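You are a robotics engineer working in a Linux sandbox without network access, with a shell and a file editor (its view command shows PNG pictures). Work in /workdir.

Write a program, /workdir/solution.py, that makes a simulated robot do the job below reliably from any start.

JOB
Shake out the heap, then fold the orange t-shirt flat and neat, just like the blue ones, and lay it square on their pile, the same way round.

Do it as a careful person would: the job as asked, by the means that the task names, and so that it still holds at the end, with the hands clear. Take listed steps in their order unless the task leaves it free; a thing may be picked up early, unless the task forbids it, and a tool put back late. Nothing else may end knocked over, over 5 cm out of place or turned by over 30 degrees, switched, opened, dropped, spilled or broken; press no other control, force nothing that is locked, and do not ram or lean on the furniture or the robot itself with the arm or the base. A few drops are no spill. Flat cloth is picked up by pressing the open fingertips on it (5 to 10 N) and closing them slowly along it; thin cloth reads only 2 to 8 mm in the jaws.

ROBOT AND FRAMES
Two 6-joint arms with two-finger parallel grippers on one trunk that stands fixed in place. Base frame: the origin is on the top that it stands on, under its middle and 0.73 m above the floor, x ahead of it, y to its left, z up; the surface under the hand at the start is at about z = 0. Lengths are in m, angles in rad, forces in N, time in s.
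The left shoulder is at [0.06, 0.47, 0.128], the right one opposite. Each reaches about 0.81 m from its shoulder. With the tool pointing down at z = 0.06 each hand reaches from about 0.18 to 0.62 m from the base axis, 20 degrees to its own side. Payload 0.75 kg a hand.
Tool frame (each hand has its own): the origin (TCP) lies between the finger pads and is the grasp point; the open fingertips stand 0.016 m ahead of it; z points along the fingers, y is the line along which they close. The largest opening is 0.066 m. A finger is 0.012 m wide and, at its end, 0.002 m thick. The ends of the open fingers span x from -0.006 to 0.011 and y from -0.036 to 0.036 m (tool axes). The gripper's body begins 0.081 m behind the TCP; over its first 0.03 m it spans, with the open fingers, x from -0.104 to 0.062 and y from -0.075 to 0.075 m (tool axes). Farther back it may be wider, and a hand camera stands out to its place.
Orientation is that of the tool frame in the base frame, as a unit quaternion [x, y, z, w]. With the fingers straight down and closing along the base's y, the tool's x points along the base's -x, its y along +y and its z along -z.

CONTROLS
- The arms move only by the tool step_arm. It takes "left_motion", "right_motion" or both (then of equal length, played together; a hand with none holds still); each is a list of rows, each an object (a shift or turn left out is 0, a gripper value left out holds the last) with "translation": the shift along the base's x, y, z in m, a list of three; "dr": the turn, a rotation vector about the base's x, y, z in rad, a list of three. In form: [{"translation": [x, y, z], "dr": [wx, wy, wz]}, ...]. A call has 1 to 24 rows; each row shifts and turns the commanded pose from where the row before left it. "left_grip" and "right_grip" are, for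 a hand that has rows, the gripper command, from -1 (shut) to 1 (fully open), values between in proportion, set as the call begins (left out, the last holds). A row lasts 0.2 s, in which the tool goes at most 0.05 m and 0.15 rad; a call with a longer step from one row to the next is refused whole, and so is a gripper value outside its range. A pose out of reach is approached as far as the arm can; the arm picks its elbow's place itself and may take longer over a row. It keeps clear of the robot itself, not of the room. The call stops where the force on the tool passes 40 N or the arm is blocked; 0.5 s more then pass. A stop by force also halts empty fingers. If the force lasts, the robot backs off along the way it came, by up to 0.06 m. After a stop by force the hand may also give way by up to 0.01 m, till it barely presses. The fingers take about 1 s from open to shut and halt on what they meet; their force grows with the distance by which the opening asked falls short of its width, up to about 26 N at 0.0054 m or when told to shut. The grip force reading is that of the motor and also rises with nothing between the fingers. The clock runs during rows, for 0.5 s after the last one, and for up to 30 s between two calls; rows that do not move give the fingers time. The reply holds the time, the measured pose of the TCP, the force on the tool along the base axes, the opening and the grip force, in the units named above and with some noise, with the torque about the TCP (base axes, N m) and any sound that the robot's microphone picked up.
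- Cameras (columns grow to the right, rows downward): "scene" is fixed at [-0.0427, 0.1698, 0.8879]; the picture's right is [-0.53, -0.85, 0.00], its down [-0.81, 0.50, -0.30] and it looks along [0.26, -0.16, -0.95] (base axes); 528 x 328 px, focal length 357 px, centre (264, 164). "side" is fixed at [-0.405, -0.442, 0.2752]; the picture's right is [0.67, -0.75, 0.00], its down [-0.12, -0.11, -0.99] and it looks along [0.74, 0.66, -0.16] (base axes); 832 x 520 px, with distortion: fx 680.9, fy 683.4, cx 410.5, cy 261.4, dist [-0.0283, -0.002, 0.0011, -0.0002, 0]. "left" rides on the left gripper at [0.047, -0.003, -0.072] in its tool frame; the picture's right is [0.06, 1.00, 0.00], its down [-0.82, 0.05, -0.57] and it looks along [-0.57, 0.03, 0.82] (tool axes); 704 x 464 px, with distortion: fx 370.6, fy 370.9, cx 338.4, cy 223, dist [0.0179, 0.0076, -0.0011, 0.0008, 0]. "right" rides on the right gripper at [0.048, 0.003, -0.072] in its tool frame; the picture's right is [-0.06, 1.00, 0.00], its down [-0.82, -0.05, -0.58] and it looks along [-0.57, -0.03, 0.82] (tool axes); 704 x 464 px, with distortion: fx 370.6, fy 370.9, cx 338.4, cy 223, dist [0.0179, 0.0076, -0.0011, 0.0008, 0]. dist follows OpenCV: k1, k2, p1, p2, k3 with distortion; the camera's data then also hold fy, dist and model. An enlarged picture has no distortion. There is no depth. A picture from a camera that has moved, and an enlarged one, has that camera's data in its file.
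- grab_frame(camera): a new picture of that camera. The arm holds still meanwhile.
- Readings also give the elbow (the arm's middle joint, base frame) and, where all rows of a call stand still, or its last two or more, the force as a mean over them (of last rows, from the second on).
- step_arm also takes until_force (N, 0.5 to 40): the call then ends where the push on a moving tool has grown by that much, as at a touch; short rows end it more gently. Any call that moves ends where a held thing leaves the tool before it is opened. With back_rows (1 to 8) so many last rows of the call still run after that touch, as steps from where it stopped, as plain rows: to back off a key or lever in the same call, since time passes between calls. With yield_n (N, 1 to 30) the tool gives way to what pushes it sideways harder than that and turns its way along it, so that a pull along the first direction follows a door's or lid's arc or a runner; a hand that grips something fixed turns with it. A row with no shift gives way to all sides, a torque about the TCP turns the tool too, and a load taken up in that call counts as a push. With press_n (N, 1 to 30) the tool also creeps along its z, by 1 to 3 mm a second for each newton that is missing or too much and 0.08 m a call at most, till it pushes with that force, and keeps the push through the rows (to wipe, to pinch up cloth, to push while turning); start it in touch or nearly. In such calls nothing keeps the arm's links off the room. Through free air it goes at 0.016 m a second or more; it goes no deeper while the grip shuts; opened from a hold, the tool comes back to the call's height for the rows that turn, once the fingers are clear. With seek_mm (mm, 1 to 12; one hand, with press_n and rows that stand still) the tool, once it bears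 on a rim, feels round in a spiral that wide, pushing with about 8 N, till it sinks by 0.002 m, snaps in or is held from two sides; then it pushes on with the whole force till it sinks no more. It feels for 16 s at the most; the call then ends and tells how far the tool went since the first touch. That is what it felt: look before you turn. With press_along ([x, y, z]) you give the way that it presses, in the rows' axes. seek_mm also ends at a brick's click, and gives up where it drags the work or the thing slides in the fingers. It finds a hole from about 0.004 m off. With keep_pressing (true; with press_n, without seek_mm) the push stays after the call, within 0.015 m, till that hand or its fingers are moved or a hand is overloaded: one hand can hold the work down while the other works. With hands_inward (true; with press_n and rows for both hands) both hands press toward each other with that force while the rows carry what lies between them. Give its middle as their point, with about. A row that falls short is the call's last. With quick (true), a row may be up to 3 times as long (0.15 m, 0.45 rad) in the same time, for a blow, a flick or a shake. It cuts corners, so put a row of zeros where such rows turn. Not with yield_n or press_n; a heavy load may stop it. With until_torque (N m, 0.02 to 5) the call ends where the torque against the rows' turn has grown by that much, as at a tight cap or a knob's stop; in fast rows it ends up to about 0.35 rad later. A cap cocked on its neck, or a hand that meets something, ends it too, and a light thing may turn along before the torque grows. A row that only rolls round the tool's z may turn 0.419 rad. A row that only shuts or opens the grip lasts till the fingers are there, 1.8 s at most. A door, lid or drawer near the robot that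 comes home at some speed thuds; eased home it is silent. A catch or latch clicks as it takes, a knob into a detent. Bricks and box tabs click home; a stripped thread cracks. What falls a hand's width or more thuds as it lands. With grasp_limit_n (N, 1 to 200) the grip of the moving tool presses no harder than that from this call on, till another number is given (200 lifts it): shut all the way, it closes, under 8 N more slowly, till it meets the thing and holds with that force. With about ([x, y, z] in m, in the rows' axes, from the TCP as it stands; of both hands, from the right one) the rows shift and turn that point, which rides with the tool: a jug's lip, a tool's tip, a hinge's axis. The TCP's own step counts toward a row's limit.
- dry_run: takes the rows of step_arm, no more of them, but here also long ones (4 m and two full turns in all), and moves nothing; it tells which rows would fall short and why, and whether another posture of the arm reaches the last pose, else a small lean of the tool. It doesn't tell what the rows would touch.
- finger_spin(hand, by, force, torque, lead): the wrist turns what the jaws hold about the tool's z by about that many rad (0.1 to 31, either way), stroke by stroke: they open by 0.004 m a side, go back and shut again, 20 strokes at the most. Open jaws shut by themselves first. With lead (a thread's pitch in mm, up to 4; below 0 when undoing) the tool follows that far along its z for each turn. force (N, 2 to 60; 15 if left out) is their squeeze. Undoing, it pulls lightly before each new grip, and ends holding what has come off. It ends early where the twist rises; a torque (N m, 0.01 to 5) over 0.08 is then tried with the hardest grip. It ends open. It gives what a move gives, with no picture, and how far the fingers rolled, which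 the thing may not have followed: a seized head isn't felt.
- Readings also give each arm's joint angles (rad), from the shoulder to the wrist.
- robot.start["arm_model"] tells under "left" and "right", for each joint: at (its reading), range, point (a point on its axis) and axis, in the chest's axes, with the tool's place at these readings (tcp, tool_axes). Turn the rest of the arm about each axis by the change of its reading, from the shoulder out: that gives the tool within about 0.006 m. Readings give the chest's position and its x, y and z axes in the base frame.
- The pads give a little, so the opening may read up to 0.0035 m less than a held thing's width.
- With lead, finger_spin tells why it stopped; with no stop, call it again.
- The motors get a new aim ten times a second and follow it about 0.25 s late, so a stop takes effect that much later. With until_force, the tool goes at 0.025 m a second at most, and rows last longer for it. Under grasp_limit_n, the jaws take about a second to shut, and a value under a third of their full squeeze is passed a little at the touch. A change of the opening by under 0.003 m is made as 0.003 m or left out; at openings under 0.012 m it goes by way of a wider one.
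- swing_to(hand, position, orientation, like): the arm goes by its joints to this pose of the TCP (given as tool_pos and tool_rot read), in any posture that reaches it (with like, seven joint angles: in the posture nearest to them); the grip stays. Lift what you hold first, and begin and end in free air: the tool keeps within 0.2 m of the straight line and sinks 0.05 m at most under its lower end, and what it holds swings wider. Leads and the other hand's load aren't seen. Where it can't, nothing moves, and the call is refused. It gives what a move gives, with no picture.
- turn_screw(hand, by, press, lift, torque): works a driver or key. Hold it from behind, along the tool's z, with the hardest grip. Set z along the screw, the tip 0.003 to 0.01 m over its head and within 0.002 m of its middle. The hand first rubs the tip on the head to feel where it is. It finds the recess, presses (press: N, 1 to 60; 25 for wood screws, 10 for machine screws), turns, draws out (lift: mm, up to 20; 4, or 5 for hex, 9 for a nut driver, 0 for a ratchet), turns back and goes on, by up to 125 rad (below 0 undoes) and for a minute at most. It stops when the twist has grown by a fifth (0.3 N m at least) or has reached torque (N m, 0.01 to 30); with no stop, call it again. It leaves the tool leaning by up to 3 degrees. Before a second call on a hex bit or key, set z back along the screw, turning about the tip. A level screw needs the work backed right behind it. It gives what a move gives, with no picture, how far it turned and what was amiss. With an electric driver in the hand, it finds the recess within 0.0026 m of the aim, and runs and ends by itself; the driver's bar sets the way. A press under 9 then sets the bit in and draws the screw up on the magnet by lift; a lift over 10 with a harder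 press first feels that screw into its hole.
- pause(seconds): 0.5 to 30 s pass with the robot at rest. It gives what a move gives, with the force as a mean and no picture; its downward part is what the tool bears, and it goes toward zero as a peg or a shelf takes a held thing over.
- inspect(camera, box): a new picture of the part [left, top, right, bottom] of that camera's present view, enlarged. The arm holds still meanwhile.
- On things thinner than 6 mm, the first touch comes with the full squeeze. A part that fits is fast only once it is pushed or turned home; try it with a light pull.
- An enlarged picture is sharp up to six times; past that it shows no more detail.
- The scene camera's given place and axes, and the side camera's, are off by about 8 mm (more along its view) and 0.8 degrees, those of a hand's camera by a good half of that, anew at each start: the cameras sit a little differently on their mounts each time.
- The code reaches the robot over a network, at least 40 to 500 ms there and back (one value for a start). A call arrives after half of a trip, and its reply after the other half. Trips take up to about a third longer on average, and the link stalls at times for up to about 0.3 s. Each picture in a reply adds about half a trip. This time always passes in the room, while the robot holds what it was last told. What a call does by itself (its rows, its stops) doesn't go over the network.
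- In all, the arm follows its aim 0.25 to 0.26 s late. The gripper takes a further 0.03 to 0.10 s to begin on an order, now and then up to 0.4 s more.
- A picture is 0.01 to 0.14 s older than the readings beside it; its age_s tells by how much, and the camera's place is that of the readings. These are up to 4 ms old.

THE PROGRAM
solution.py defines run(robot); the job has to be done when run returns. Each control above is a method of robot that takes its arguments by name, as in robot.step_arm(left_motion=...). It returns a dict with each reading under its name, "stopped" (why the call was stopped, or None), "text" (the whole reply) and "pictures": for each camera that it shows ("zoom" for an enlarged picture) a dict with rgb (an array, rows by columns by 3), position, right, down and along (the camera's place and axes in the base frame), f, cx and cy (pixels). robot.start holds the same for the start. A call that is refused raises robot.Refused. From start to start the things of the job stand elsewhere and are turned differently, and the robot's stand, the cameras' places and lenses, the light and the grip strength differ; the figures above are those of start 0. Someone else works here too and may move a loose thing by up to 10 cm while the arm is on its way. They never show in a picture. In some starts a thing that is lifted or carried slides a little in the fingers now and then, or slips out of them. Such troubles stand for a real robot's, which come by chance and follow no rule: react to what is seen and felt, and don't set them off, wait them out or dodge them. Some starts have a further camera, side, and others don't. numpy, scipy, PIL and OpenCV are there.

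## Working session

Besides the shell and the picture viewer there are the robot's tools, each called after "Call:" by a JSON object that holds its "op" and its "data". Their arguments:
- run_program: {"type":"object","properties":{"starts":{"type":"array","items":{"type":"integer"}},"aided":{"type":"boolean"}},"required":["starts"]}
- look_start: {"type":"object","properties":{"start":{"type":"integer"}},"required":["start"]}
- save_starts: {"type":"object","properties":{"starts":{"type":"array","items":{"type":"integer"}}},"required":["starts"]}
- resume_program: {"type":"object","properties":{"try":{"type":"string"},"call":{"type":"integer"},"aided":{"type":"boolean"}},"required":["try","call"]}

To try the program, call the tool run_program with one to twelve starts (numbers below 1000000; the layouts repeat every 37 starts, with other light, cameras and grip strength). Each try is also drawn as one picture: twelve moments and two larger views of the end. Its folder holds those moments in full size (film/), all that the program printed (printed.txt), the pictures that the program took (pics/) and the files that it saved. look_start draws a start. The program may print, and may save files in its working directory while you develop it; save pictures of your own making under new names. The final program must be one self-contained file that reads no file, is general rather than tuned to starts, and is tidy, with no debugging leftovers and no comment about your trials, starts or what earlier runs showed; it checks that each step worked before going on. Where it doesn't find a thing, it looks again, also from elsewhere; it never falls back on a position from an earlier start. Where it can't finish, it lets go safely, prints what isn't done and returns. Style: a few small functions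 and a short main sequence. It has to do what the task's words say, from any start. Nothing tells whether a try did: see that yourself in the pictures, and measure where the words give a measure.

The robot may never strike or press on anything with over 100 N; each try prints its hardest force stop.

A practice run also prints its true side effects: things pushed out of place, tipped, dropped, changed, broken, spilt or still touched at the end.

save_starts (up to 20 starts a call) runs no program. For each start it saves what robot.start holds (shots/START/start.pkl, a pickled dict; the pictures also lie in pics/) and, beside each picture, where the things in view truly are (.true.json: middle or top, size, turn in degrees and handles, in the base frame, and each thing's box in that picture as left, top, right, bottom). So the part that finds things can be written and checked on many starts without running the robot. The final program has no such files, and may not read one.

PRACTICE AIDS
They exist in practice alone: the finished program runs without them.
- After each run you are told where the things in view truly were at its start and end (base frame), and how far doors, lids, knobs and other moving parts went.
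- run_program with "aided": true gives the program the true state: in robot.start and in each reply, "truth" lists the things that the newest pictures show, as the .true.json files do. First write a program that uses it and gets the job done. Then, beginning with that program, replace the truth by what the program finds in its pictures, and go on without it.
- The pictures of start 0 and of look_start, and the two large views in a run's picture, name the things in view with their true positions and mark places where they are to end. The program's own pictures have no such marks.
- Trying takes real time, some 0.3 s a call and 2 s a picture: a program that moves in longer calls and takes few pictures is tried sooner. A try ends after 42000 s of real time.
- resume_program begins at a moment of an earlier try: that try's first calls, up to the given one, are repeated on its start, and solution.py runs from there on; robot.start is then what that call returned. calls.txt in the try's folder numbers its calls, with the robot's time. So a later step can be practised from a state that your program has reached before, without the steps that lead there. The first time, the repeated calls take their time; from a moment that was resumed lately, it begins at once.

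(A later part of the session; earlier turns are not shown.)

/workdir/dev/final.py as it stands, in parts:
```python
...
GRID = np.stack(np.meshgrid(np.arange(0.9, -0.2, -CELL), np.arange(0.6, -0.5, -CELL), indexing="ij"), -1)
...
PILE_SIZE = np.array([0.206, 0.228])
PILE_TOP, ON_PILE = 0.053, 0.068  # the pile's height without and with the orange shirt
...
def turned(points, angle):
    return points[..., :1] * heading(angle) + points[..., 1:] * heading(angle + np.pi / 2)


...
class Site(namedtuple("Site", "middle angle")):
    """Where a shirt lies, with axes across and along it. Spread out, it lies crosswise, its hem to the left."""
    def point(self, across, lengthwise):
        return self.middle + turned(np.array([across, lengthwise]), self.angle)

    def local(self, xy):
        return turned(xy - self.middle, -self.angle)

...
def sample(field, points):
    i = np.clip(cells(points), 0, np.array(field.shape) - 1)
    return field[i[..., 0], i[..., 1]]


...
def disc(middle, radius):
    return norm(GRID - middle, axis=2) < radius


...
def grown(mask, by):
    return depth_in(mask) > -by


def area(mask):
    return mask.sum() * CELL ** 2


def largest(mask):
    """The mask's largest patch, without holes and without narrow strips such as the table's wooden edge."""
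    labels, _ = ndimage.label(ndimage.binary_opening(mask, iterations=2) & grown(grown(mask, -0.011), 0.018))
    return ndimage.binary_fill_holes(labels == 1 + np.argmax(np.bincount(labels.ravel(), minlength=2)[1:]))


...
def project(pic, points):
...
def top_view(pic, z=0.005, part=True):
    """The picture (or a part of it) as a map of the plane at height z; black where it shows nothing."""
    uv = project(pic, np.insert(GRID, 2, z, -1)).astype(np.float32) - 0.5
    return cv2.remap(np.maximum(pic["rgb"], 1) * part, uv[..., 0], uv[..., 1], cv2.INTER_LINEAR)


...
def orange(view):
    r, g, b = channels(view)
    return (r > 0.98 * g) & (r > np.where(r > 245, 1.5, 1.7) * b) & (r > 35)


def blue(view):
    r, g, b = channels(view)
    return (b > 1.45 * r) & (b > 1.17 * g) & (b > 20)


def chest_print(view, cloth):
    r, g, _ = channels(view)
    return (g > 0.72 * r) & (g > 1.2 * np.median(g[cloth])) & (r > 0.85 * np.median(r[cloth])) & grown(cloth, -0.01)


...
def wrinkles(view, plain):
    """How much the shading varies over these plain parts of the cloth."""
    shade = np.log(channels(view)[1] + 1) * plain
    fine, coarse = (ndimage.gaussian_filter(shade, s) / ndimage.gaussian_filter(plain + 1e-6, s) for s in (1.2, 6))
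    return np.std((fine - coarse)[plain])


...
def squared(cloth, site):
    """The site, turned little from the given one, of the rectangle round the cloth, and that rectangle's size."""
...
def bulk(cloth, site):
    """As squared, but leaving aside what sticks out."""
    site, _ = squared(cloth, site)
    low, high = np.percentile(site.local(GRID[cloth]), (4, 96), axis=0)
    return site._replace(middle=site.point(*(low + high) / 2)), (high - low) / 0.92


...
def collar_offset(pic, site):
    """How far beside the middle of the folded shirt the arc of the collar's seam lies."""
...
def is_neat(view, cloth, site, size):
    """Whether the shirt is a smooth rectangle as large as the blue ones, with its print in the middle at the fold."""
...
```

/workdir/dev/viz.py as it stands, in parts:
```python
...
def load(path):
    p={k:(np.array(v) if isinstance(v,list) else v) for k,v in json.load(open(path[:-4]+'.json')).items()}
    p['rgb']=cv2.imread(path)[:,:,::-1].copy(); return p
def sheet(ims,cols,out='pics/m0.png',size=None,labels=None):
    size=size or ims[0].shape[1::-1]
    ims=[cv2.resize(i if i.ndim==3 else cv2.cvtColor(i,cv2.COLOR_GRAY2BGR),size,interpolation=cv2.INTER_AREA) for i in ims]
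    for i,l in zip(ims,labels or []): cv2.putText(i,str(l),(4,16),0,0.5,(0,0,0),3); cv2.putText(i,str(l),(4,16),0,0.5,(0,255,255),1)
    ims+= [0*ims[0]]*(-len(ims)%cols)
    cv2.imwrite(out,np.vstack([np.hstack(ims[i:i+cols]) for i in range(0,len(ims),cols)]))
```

View /workdir/pics/m0.png

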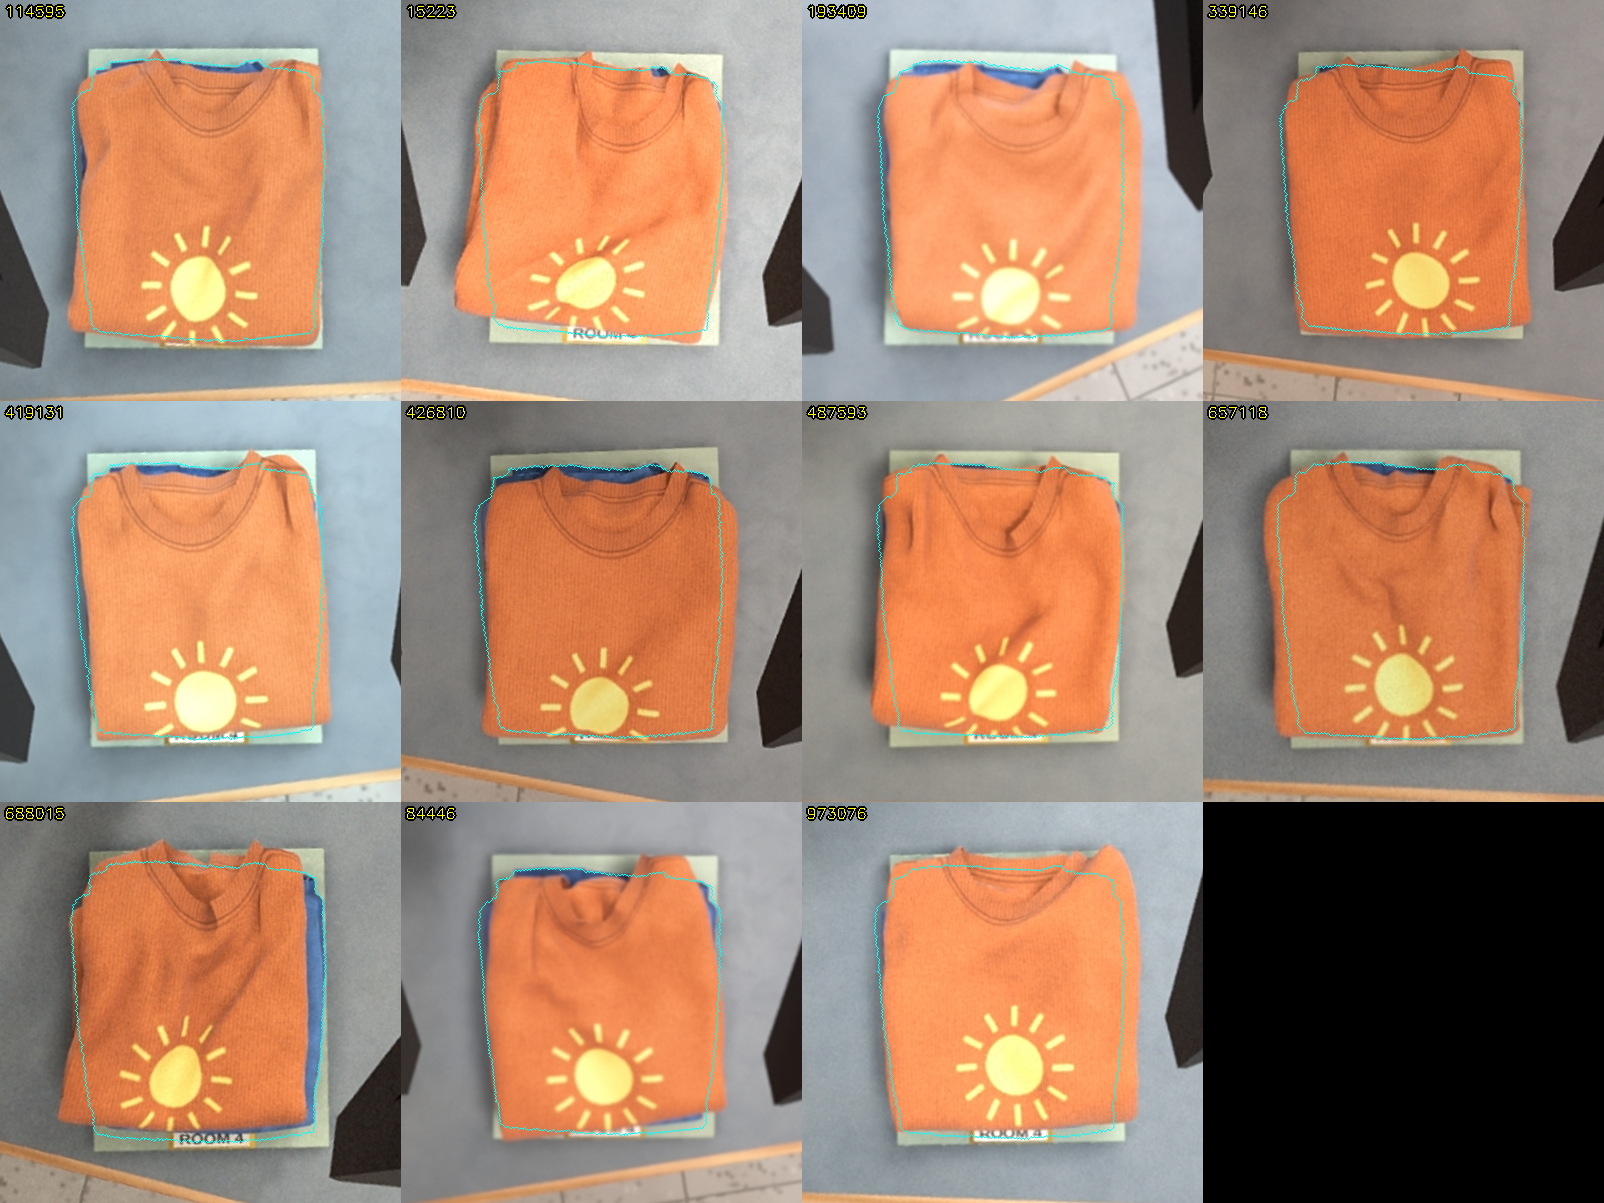

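View /workdir/runs/051_start84446/film.png

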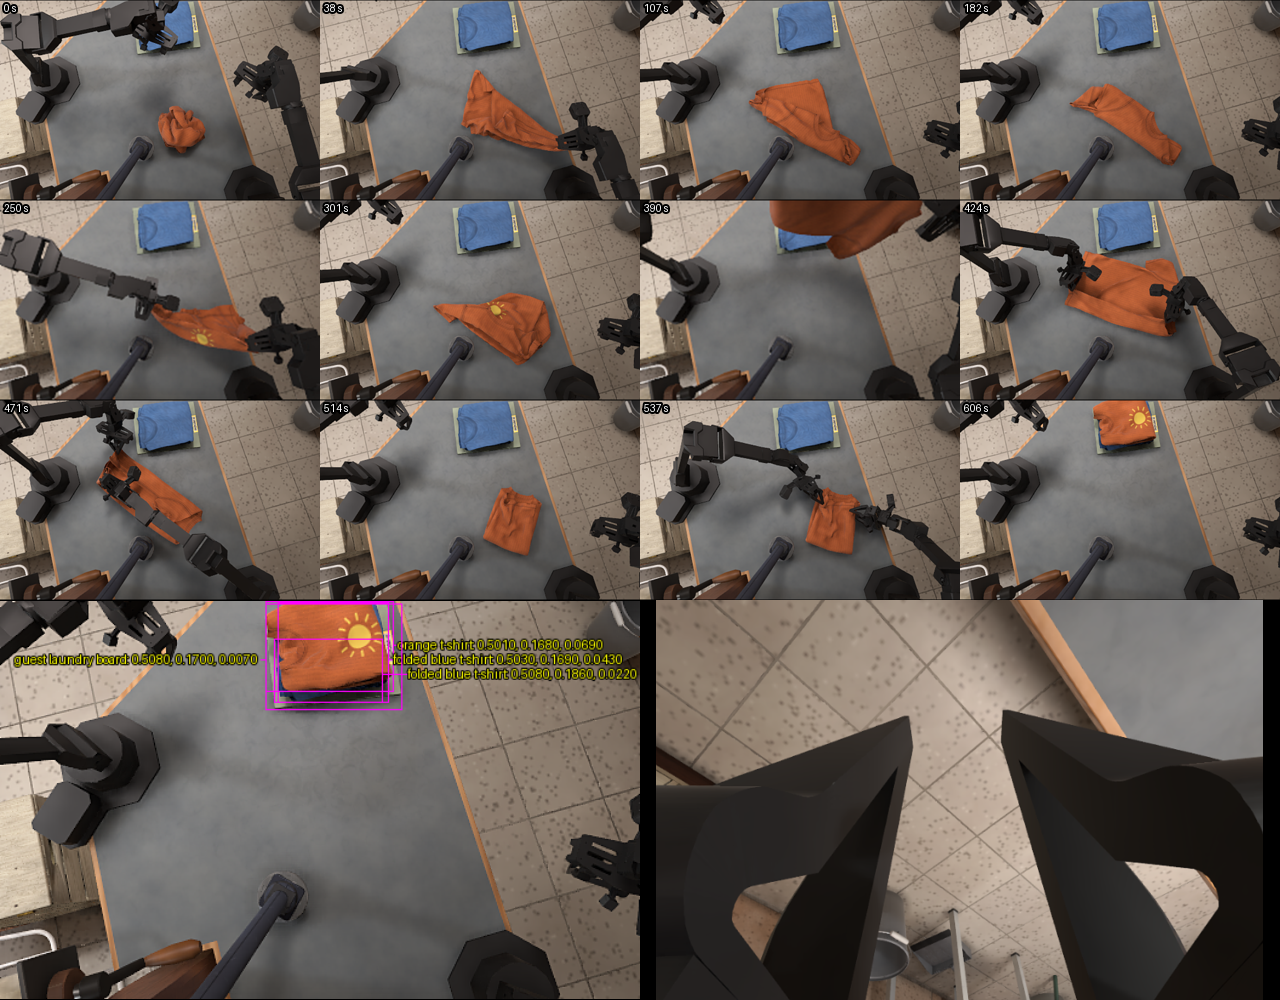

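```bash
cd /workdir && cat > dev/meas2.py <<'EOF'
"""meas2.py RUN: every inspection of the pile"""
import sys,glob; sys.path.insert(0,'/workdir/dev')
import viz,cv2,numpy as np,json
from final import *
num=lambda s:int(s.split('/')[-1].split('_')[0])
ims=[];L=[];W=280
mm=lambda v:np.rint(1000*np.array(v)).astype(int)
for d in sorted(glob.glob(f'/workdir/runs/{sys.argv[1]}_*')):
    top=None
    for p in sorted(glob.glob(d+'/pics/*_left.png'),key=num):
        j=json.load(open(p[:-4]+'.json'))
        if j['position'][2]<0.4 or j['along'][2]>-0.9 or j['position'][0]<0.4: continue
        pic=viz.load(p); t=largest(blue(top_view(pic,PILE_TOP-0.005)))
        if area(t)>0.035: top=t; bs,bsize=bulk(top,Site(GRID[top].mean(0),0.8)); continue
        view=top_view(pic,ON_PILE); cloth=grown(grown(largest(orange(view)),0.06),-0.06)
        if top is None or area(cloth)<0.02: continue
        os_,osize=bulk(cloth,bs)
        ext=lambda m,s,q:np.percentile(s.local(GRID[m]),q,axis=0)
        e=(ext(cloth,bs,(0.3,99.7))-ext(top,bs,(0.3,99.7))).T.ravel()
        stick=np.max(abs(os_.local(GRID[cloth]))-osize/2,0)
        sun=chest_print(view,cloth); places=os_.local(GRID)
        chest=grown(cloth,-0.016)&~grown(sun,0.008)&~disc(os_.point(0,0.11),0.08); sh=grown(cloth,-0.022)&(places[...,1]>0.03)
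        turn=os_.angle-bs.angle; off=max(abs(bs.local(os_.middle))+abs(osize-PILE_SIZE)/2)+0.05*abs(turn)
        name=d.split('start')[-1]+'#%d'%num(p)
        print(name.ljust(11),'edges',mm(e),'mid',mm(bs.local(os_.middle)),'off',mm(off),'size',mm(osize-PILE_SIZE),mm(osize-bsize),'turn',round(turn,2),'stick',mm(stick),'collar',mm(collar_offset(pic,os_)),'wr',mm([wrinkles(view,chest),wrinkles(view,sh)]),'sun',mm(places[sun].mean(0)-(0,-0.068)),is_neat(view,cloth,os_,osize))
        a,c=np.meshgrid(np.linspace(-0.16,0.16,W),np.linspace(0.16,-0.16,W)); P=bs.middle+turned(np.stack([a,c],-1),bs.angle)
        uv=project(pic,np.insert(P,2,ON_PILE,-1)).astype('f4')-0.5
        im=cv2.remap(pic['rgb'][:,:,::-1].copy(),uv[...,0],uv[...,1],cv2.INTER_CUBIC); m=sample(top,P); im[m&~ndimage.binary_erosion(m)]=(255,255,0)
        ims.append(im); L.append(name)
viz.sheet(ims,7,'/workdir/pics/m0.png',labels=L)
EOF
timeout 550 python3 dev/meas2.py 051; for d in runs/051_*; do echo $d $(ls $d/pics/*.png | wc -l) $(grep -c grab $d/calls.txt); done
```

```text
114595#251  edges [ 11   2 -20 -17] mid [  2 -22] off 25 size [-12   0] [-10  -3] turn 0.07 stick [10 11] collar 20 wr [26 55] sun [ 8 -7] True
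114595#259  edges [-1 -5  3  2] mid [-2  5] off 14 size [ -8 -11] [ -6 -15] turn -0.06 stick [ 7 16] collar 18 wr [30 45] sun [8 2] False
114595#717  edges [ 0 -1 -5 -2] mid [ 0 -4] off 6 size [-1  4] [1 1] turn -0.01 stick [8 9] collar 6 wr [23 24] sun [-1 -1] True
15223#298   edges [-28  -8   1  17] mid [-18  13] off 30 size [-6 -2] [3 2] turn -0.19 stick [ 5 12] collar 30 wr [17 30] sun [ 8 -3] True
15223#444   edges [-31 -11  -3  12] mid [-15   6] off 23 size [-1 -4] [8 0] turn -0.15 stick [ 9 11] collar 14 wr [18 30] sun [-3 -6] True
15223#452   edges [-21   1  -1   6] mid [-6  5] off 16 size [ 7 -6] [16 -2] turn -0.13 stick [5 8] collar 16 wr [23 34] sun [ 3 -4] True
15223#460   edges [-19   2  -1   4] mid [-5  3] off 13 size [ 6 -5] [15 -1] turn -0.1 stick [5 7] collar 16 wr [28 40] sun [ 2 -5] True
193409#212  edges [ 7 14  4 -7] mid [10 -2] off 11 size [  2 -13] [ 11 -11] turn 0.01 stick [3 9] collar 8 wr [21 33] sun [-5 -4] True
339146#464  edges [20 41  1 -4] mid [26 -2] off 29 size [  4 -11] [16 -4] turn -0.02 stick [13  8] collar 4 wr [14 26] sun [-5 -7] True
339146#472  edges [ 9 26  5  1] mid [16  3] off 20 size [  4 -10] [16 -3] turn -0.04 stick [7 9] collar 26 wr [24 31] sun [-7 -7] True
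339146#648  edges [-8  8  0 17] mid [-2  6] off 14 size [-8  2] [5 9] turn 0.14 stick [3 6] collar 0 wr [22 27] sun [ 9 -1] True
339146#657  edges [ 3  6 -3  7] mid [3 1] off 9 size [-8  1] [5 8] turn 0.05 stick [2 8] collar 6 wr [17 29] sun [ 8 -1] True
419131#320  edges [5 4 2 4] mid [3 2] off 10 size [-7 -9] [-2 -8] turn 0.07 stick [3 9] collar 6 wr [20 34] sun [-6 -5] True
426810#265  edges [ 6 13 -3 -4] mid [ 7 -6] off 12 size [ 3 -7] [11 -4] turn -0.04 stick [ 3 13] collar 2 wr [14 29] sun [ -6 -10] True
487593#208  edges [-33  -1  -1  -1] mid [-12   1] off 25 size [17 -7] [26 -4] turn -0.09 stick [11  9] collar 26 wr [24 31] sun [20 -6] True
487593#343  edges [-21 -20   0   6] mid [-21   3] off 30 size [-9 -3] [0 0] turn -0.1 stick [8 8] collar 0 wr [37 47] sun [  6 -11] True
487593#351  edges [-5  0  1  2] mid [-4  1] off 9 size [-4 -4] [5 0] turn -0.07 stick [5 9] collar 2 wr [34 46] sun [ 7 -8] True
657118#206  edges [-10 -29 -17  -3] mid [-22 -13] off 35 size [-22   8] [-16   9] turn 0.05 stick [ 6 11] collar 4 wr [22 29] sun [-1 -9] False
657118#523  edges [-17 -16  -4   4] mid [-20  -1] off 24 size [-3  2] [4 3] turn 0.04 stick [ 5 11] collar 4 wr [34 48] sun [ -2 -10] True
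657118#532  edges [-10  -1  -3   2] mid [-9 -1] off 12 size [ 6 -4] [12 -3] turn 0.01 stick [ 6 14] collar 10 wr [38 52] sun [-1 -3] False
657118#760  edges [-12   2  -1   3] mid [-6 -1] off 10 size [6 2] [13  2] turn -0.01 stick [7 8] collar 4 wr [30 44] sun [ 6 -1] True
688015#252  edges [ -9 -16  10  13] mid [-11  11] off 15 size [-8  5] [-6  2] turn 0.01 stick [11  8] collar 22 wr [38 55] sun [-11  -5] True
84446#355   edges [13  6 -9  9] mid [ 7 -2] off 19 size [-15 -11] [-2 -1] turn 0.08 stick [ 4 13] collar 4 wr [29 44] sun [-5  0] True
84446#363   edges [ 6  3 -3 10] mid [2 1] off 15 size [-12 -14] [ 1 -4] turn 0.14 stick [6 9] collar 0 wr [21 39] sun [-9  5] True
84446#372   edges [ 5  3 -3  9] mid [1 2] off 14 size [-14 -13] [-1 -3] turn 0.11 stick [4 8] collar 10 wr [22 47] sun [-7  5] True
846031#241  edges [-14  -2 -20 -18] mid [-11 -21] off 22 size [ 7 -2] [11 -4] turn 0.01 stick [12 11] collar 10 wr [38 57] sun [-5 -1] False
973076#233  edges [ 6 12  7 11] mid [7 9] off 12 size [5 1] [12  4] turn 0.03 stick [4 6] collar 2 wr [13 27] sun [1 6] True
runs/051_start114595 182 178
runs/051_start15223 114 110
runs/051_start193409 50 46
runs/051_start339146 171 167
runs/051_start419131 79 75
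runs/051_start426810 68 64
runs/051_start487593 87 83
runs/051_start657118 194 190
runs/051_start688015 63 59
runs/051_start84446 87 83
runs/051_start846031 248 244
runs/051_start973076 60 56
```

View /workdir/pics/m0.png

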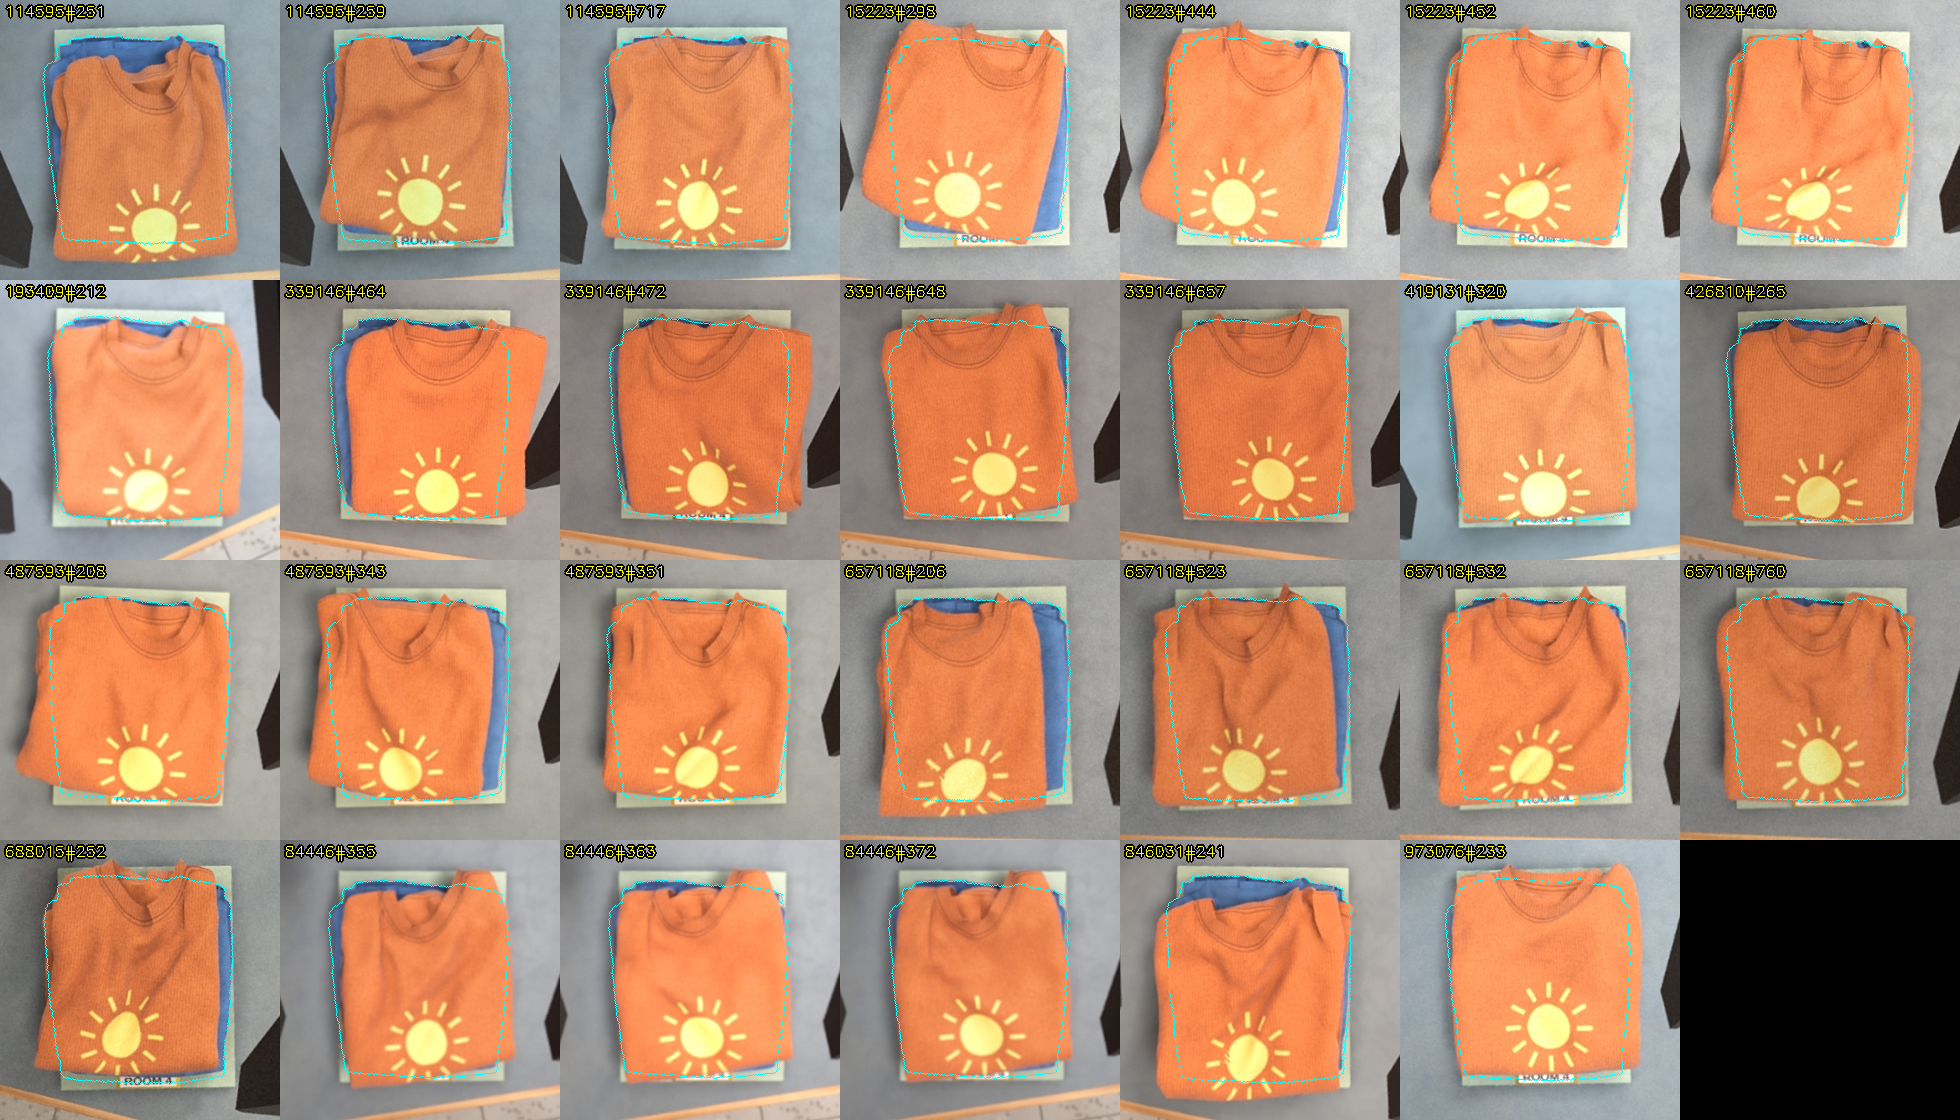

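View /workdir/runs/051_start846031/film.png

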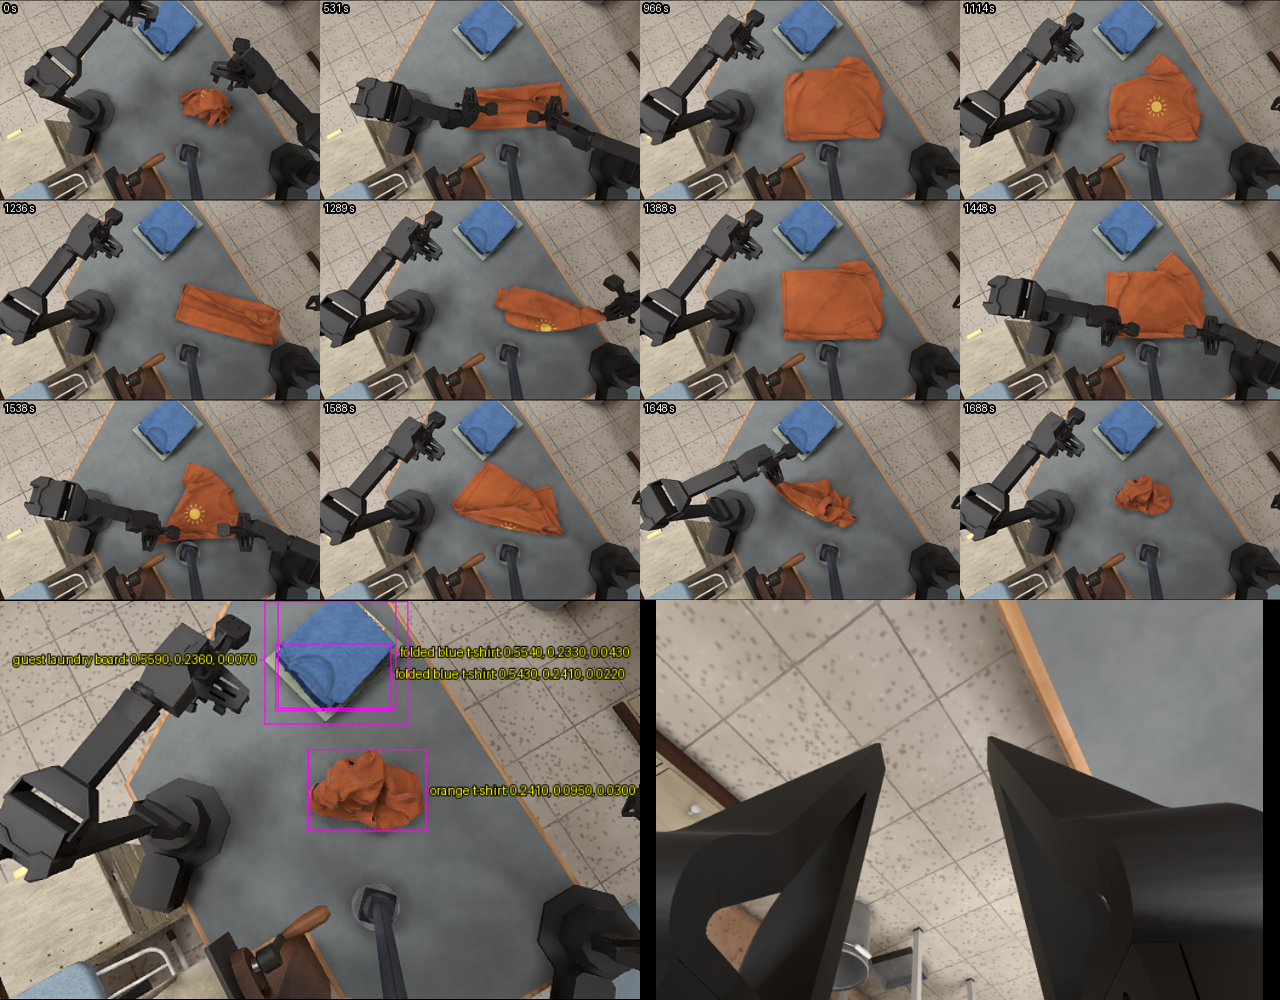

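```bash
cd /workdir && cat dev/at.py | head -30; cat > dev/seq2.py <<'EOF'
"""seq2.py DIR t0 t1 [cols W]: scene pictures of an unlogged run as maps"""
import sys,glob; sys.path.insert(0,'/workdir/dev')
import viz,cv2,numpy as np
num=lambda s:int(s.split('/')[-1].split('_')[0])
def pictures(d):
    ps=[p for p in sorted(glob.glob(d+'/pics/*.png'),key=num) if num(p)>0]
    calls=[(int(l.split()[0]),float(l.split()[1])) for l in open(d+'/calls.txt') if 'grab' in l]
    assert len(ps)==len(calls)
    return [(n,t,p) for (n,t),p in zip(calls,ps)]
if __name__=='__main__':
    d='/workdir/runs/'+sys.argv[1]; t0,t1=map(float,sys.argv[2:4]); cols,W=map(int,sys.argv[4:6]) if len(sys.argv)>4 else (10,196)
    ims=[];L=[]
    for n,t,p in pictures(d):
        if 'scene' in p and t0<=t<=t1: ims.append(viz.top(viz.load(p),x=(0.62,-0.05),y=(0.42,-0.42),res=0.003)); L.append(f'{n} {t:.0f}s')
    viz.sheet(ims,cols,'/workdir/pics/m0.png',size=(W,int(W*0.8)),labels=L); print(len(ims))
EOF
python3 dev/seq2.py 051_start846031 380 1700 13 152
```

```text
"""at.py cols W half RUN:call,call ... : crops round the true shirt of the pictures taken in these calls"""
import sys,json,re; sys.path.insert(0,'/workdir/dev')
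from viz import *
def pictures(r):
    out={};n={};t=None;last=None
    for l in open(f'/workdir/runs/{r}/log.txt'):
        if 'TRUTH' in l:
            t=json.loads(l.split('TRUTH')[1])['centre']
            if last: out[last][1]=t
        m=re.match(r'(\d+) grab_frame camera=(\w+)',l)
        if m:
            n[m[2]]=n.get(m[2],0)+1; fs=sorted(glob.glob(f'/workdir/keep/{r}/*_{m[2]}.png')); last=int(m[1]); out[last]=[fs[min(n[m[2]],len(fs)-1)],t,m[2]]
    return out
if __name__=='__main__':
    cols,W,half=int(sys.argv[1]),int(sys.argv[2]),float(sys.argv[3]); ims=[];L=[]
    for a in sys.argv[4:]:
        r,calls=a.split(':'); r=r.replace('_','_start'); P=pictures(r)
        for i in map(int,calls.split(',')):
            f,c,_=P[i]; p=load(f); c=np.array(c); u,v=project(p,c); s=half*p['f']/np.linalg.norm(c-p['position']); k=W/2/s
            ims.append(cv2.warpAffine(p['rgb'][:,:,::-1].copy(),np.array([[k,0,W/2-k*u],[0,k,W*0.4-k*v]]),(W,int(W*.8)),flags=cv2.INTER_CUBIC)); L.append(f"{r.split('start')[1]}#{i}")
    sheet(ims,cols,'/workdir/pics/m0.png',labels=L)
102
```

View /workdir/pics/m0.png

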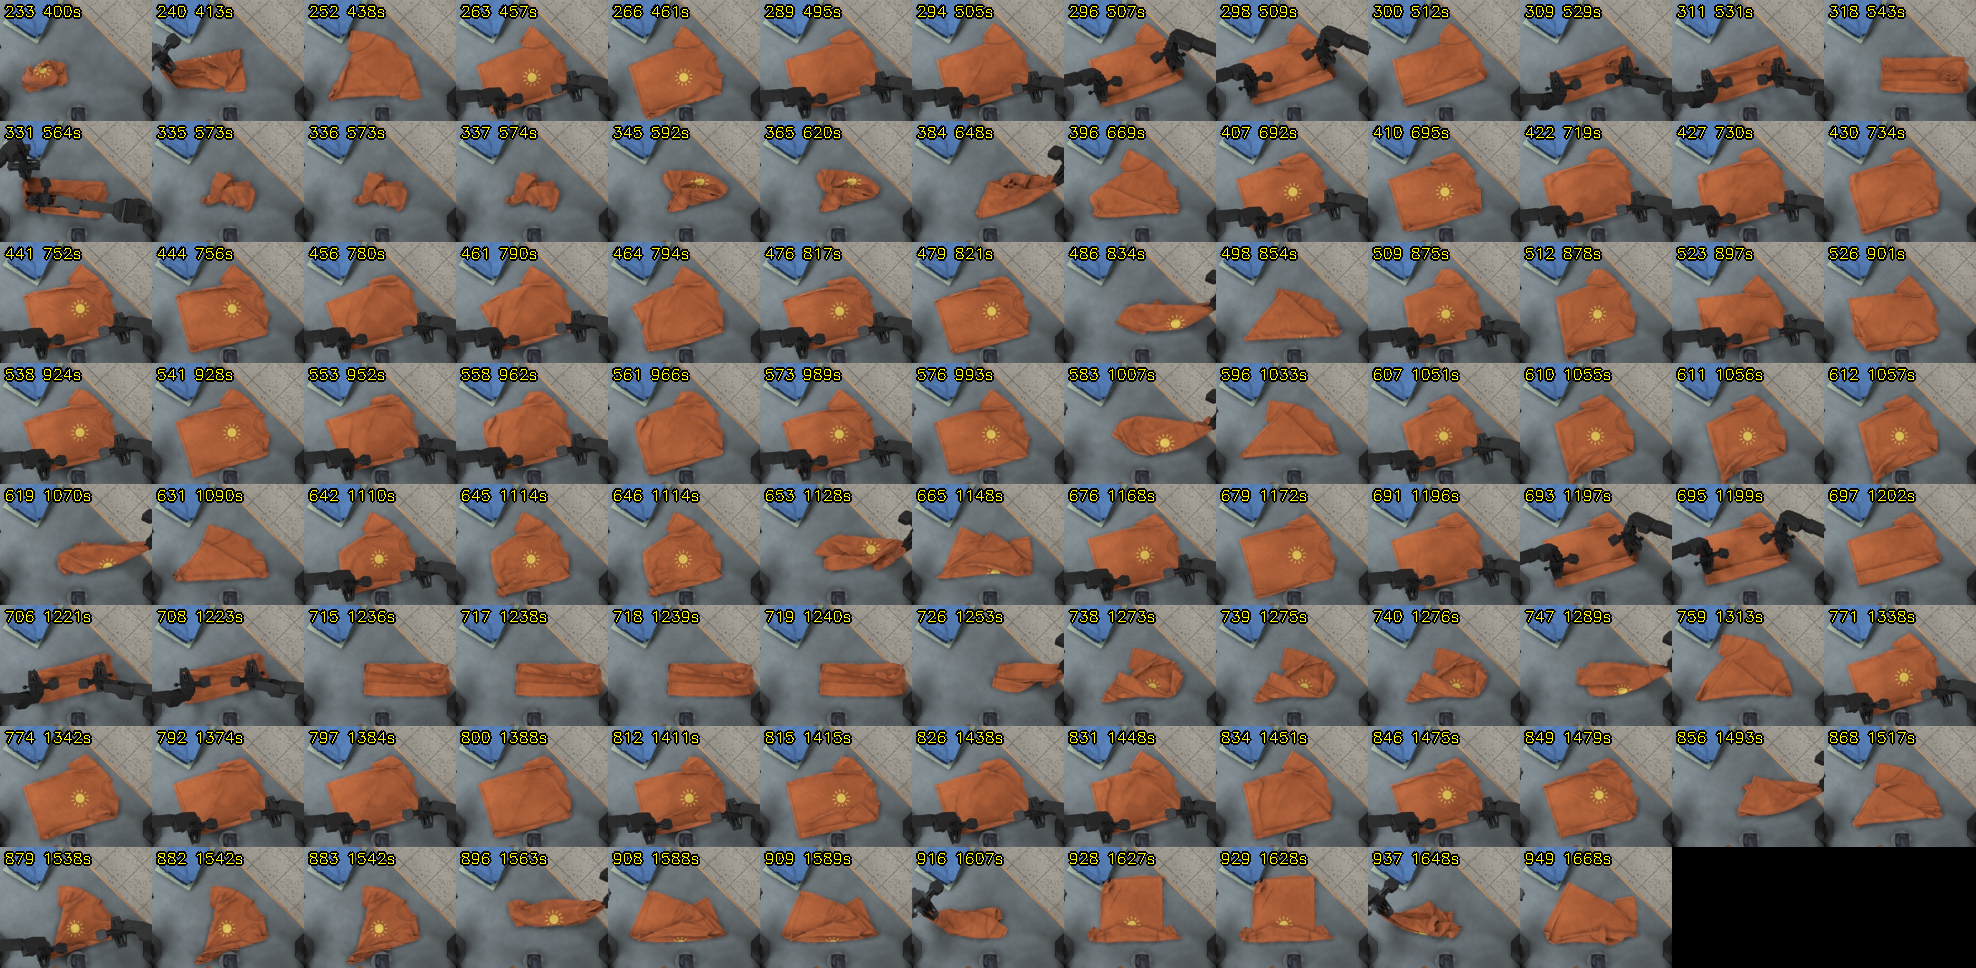

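```bash
cd /workdir && sed -n 312,336p runs/051_start846031/calls.txt | tr '\n' ';'; cat > /tmp/v.py <<'EOF'
import sys; sys.path.insert(0,'/workdir/dev')
from seq2 import *
from final import *
ims=[];L=[]
for n,t,p in pictures('/workdir/runs/051_start846031'):
    if 318<=n<=331 or n==715:
        pic=viz.load(p); ims.append(pic['rgb'][:,:,::-1].copy()); L.append(str(n)); print(n,p.split('_')[-1],pic['position'],pic['along'])
        if 'scene' in p:
            v=top_view(pic); c=largest(orange(v)&(GRID[...,0]>0)); print(squared(c,Site(np.array([0.2,-0.1]),0.04)))
viz.sheet(ims,3,'/workdir/pics/m0.png',size=(640,410),labels=L)
EOF
python3 /tmp/v.py; grep -h "other arm" runs/04*/log.txt runs/05*/log.txt | cut -c1-260 | head -20
```

```text
312 534.2 s step_arm;313 536.0 s step_arm;314 536.8 s step_arm;315 538.8 s step_arm;316 541.1 s step_arm;317 543.3 s step_arm;318 543.4 s grab_frame;319 546.0 s step_arm;320 546.0 s grab_frame;321 546.2 s grab_frame;322 547.3 s step_arm;323 549.3 s step_arm;324 555.6 s step_arm;325 557.3 s step_arm;326 559.5 s step_arm;327 560.5 s step_arm;328 561.4 s step_arm;329 562.4 s step_arm;330 563.4 s step_arm;331 563.5 s grab_frame;332 565.7 s step_arm;333 570.8 s step_arm;334 573.2 s step_arm;335 573.2 s grab_frame;336 573.4 s grab_frame;318 scene.png [0.0508 0.1414 0.9134] [ 0.1504  0.041  -0.9878]
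(Site(middle=array([ 0.208, -0.134]), angle=np.float64(6.314393452555578e-16)), array([0.21 , 0.486]))
320 left.png [0.2886 0.0845 0.1695] [ 0.1796 -0.0786 -0.9806]
321 right.png [0.0979 0.0952 0.1538] [ 0.6826  0.0344 -0.7299]
331 scene.png [0.0508 0.1414 0.9134] [ 0.1504  0.041  -0.9878]
(Site(middle=array([ 0.2364, -0.0096]), angle=np.float64(-0.07999999999999943)), array([0.1139, 0.3324]))
715 scene.png [0.0508 0.1414 0.9134] [ 0.1504  0.041  -0.9878]
(Site(middle=array([ 0.2089, -0.1486]), angle=np.float64(-0.009999999999999377)), array([0.1949, 0.4819]))
226 step_arm left=9 right=9 left_grip=0.06 right_grip=0.06 quick=True w=4586 t=410.4 L[0.2099, 0.1328, 0.1535] F[-0.3, -0.2, -0.1] q=0.1 n=0 g=0.0286 R[0.1919, -0.0844, 0.1544] F[-0.9, -4.5, -1.6] q=0.3 n=0 g=0.0349 !! stopped in row 2 (left hand): the force o
229 step_arm right=3 right_grip=0.21 quick=True w=4594 t=411.8 R[0.1958, -0.0367, 0.1855] F[-2.6, -13.6, 4.0] q=0.1 n=0 g=0.0399 !! right hand out of reach, approached as far as the arm can: row 2 (row 2: the arm would meet the other arm; short by 0.031 m and 
230 step_arm right=2 w=4594 t=412.6 R[0.1941, -0.0344, 0.1849] F[-0.6, -9.4, 5.6] q=0.1 n=0 g=0.0399 !! right hand out of reach, approached as far as the arm can: row 1 (row 1: the arm would meet the other arm; short by 0.037 m and 0.0 rad)
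233 step_arm right=2 right_grip=0.21 quick=True w=4597 t=416.2 R[0.1944, -0.0318, 0.1833] F[0.7, -2.2, 12.2] q=0.1 n=0 g=0.0399 !! right hand out of reach, approached as far as the arm can: row 1 (row 1: the arm would meet the other arm; short by 0.044 m and 0
234 step_arm right=3 w=4598 t=417.0 R[0.1946, -0.0312, 0.1822] F[-0.2, -6.9, 10.5] q=0.1 n=0 g=0.0399 !! right hand out of reach, approached as far as the arm can: row 1 (row 1: the arm would meet the other arm; short by 0.039 m and 0.0 rad)
```

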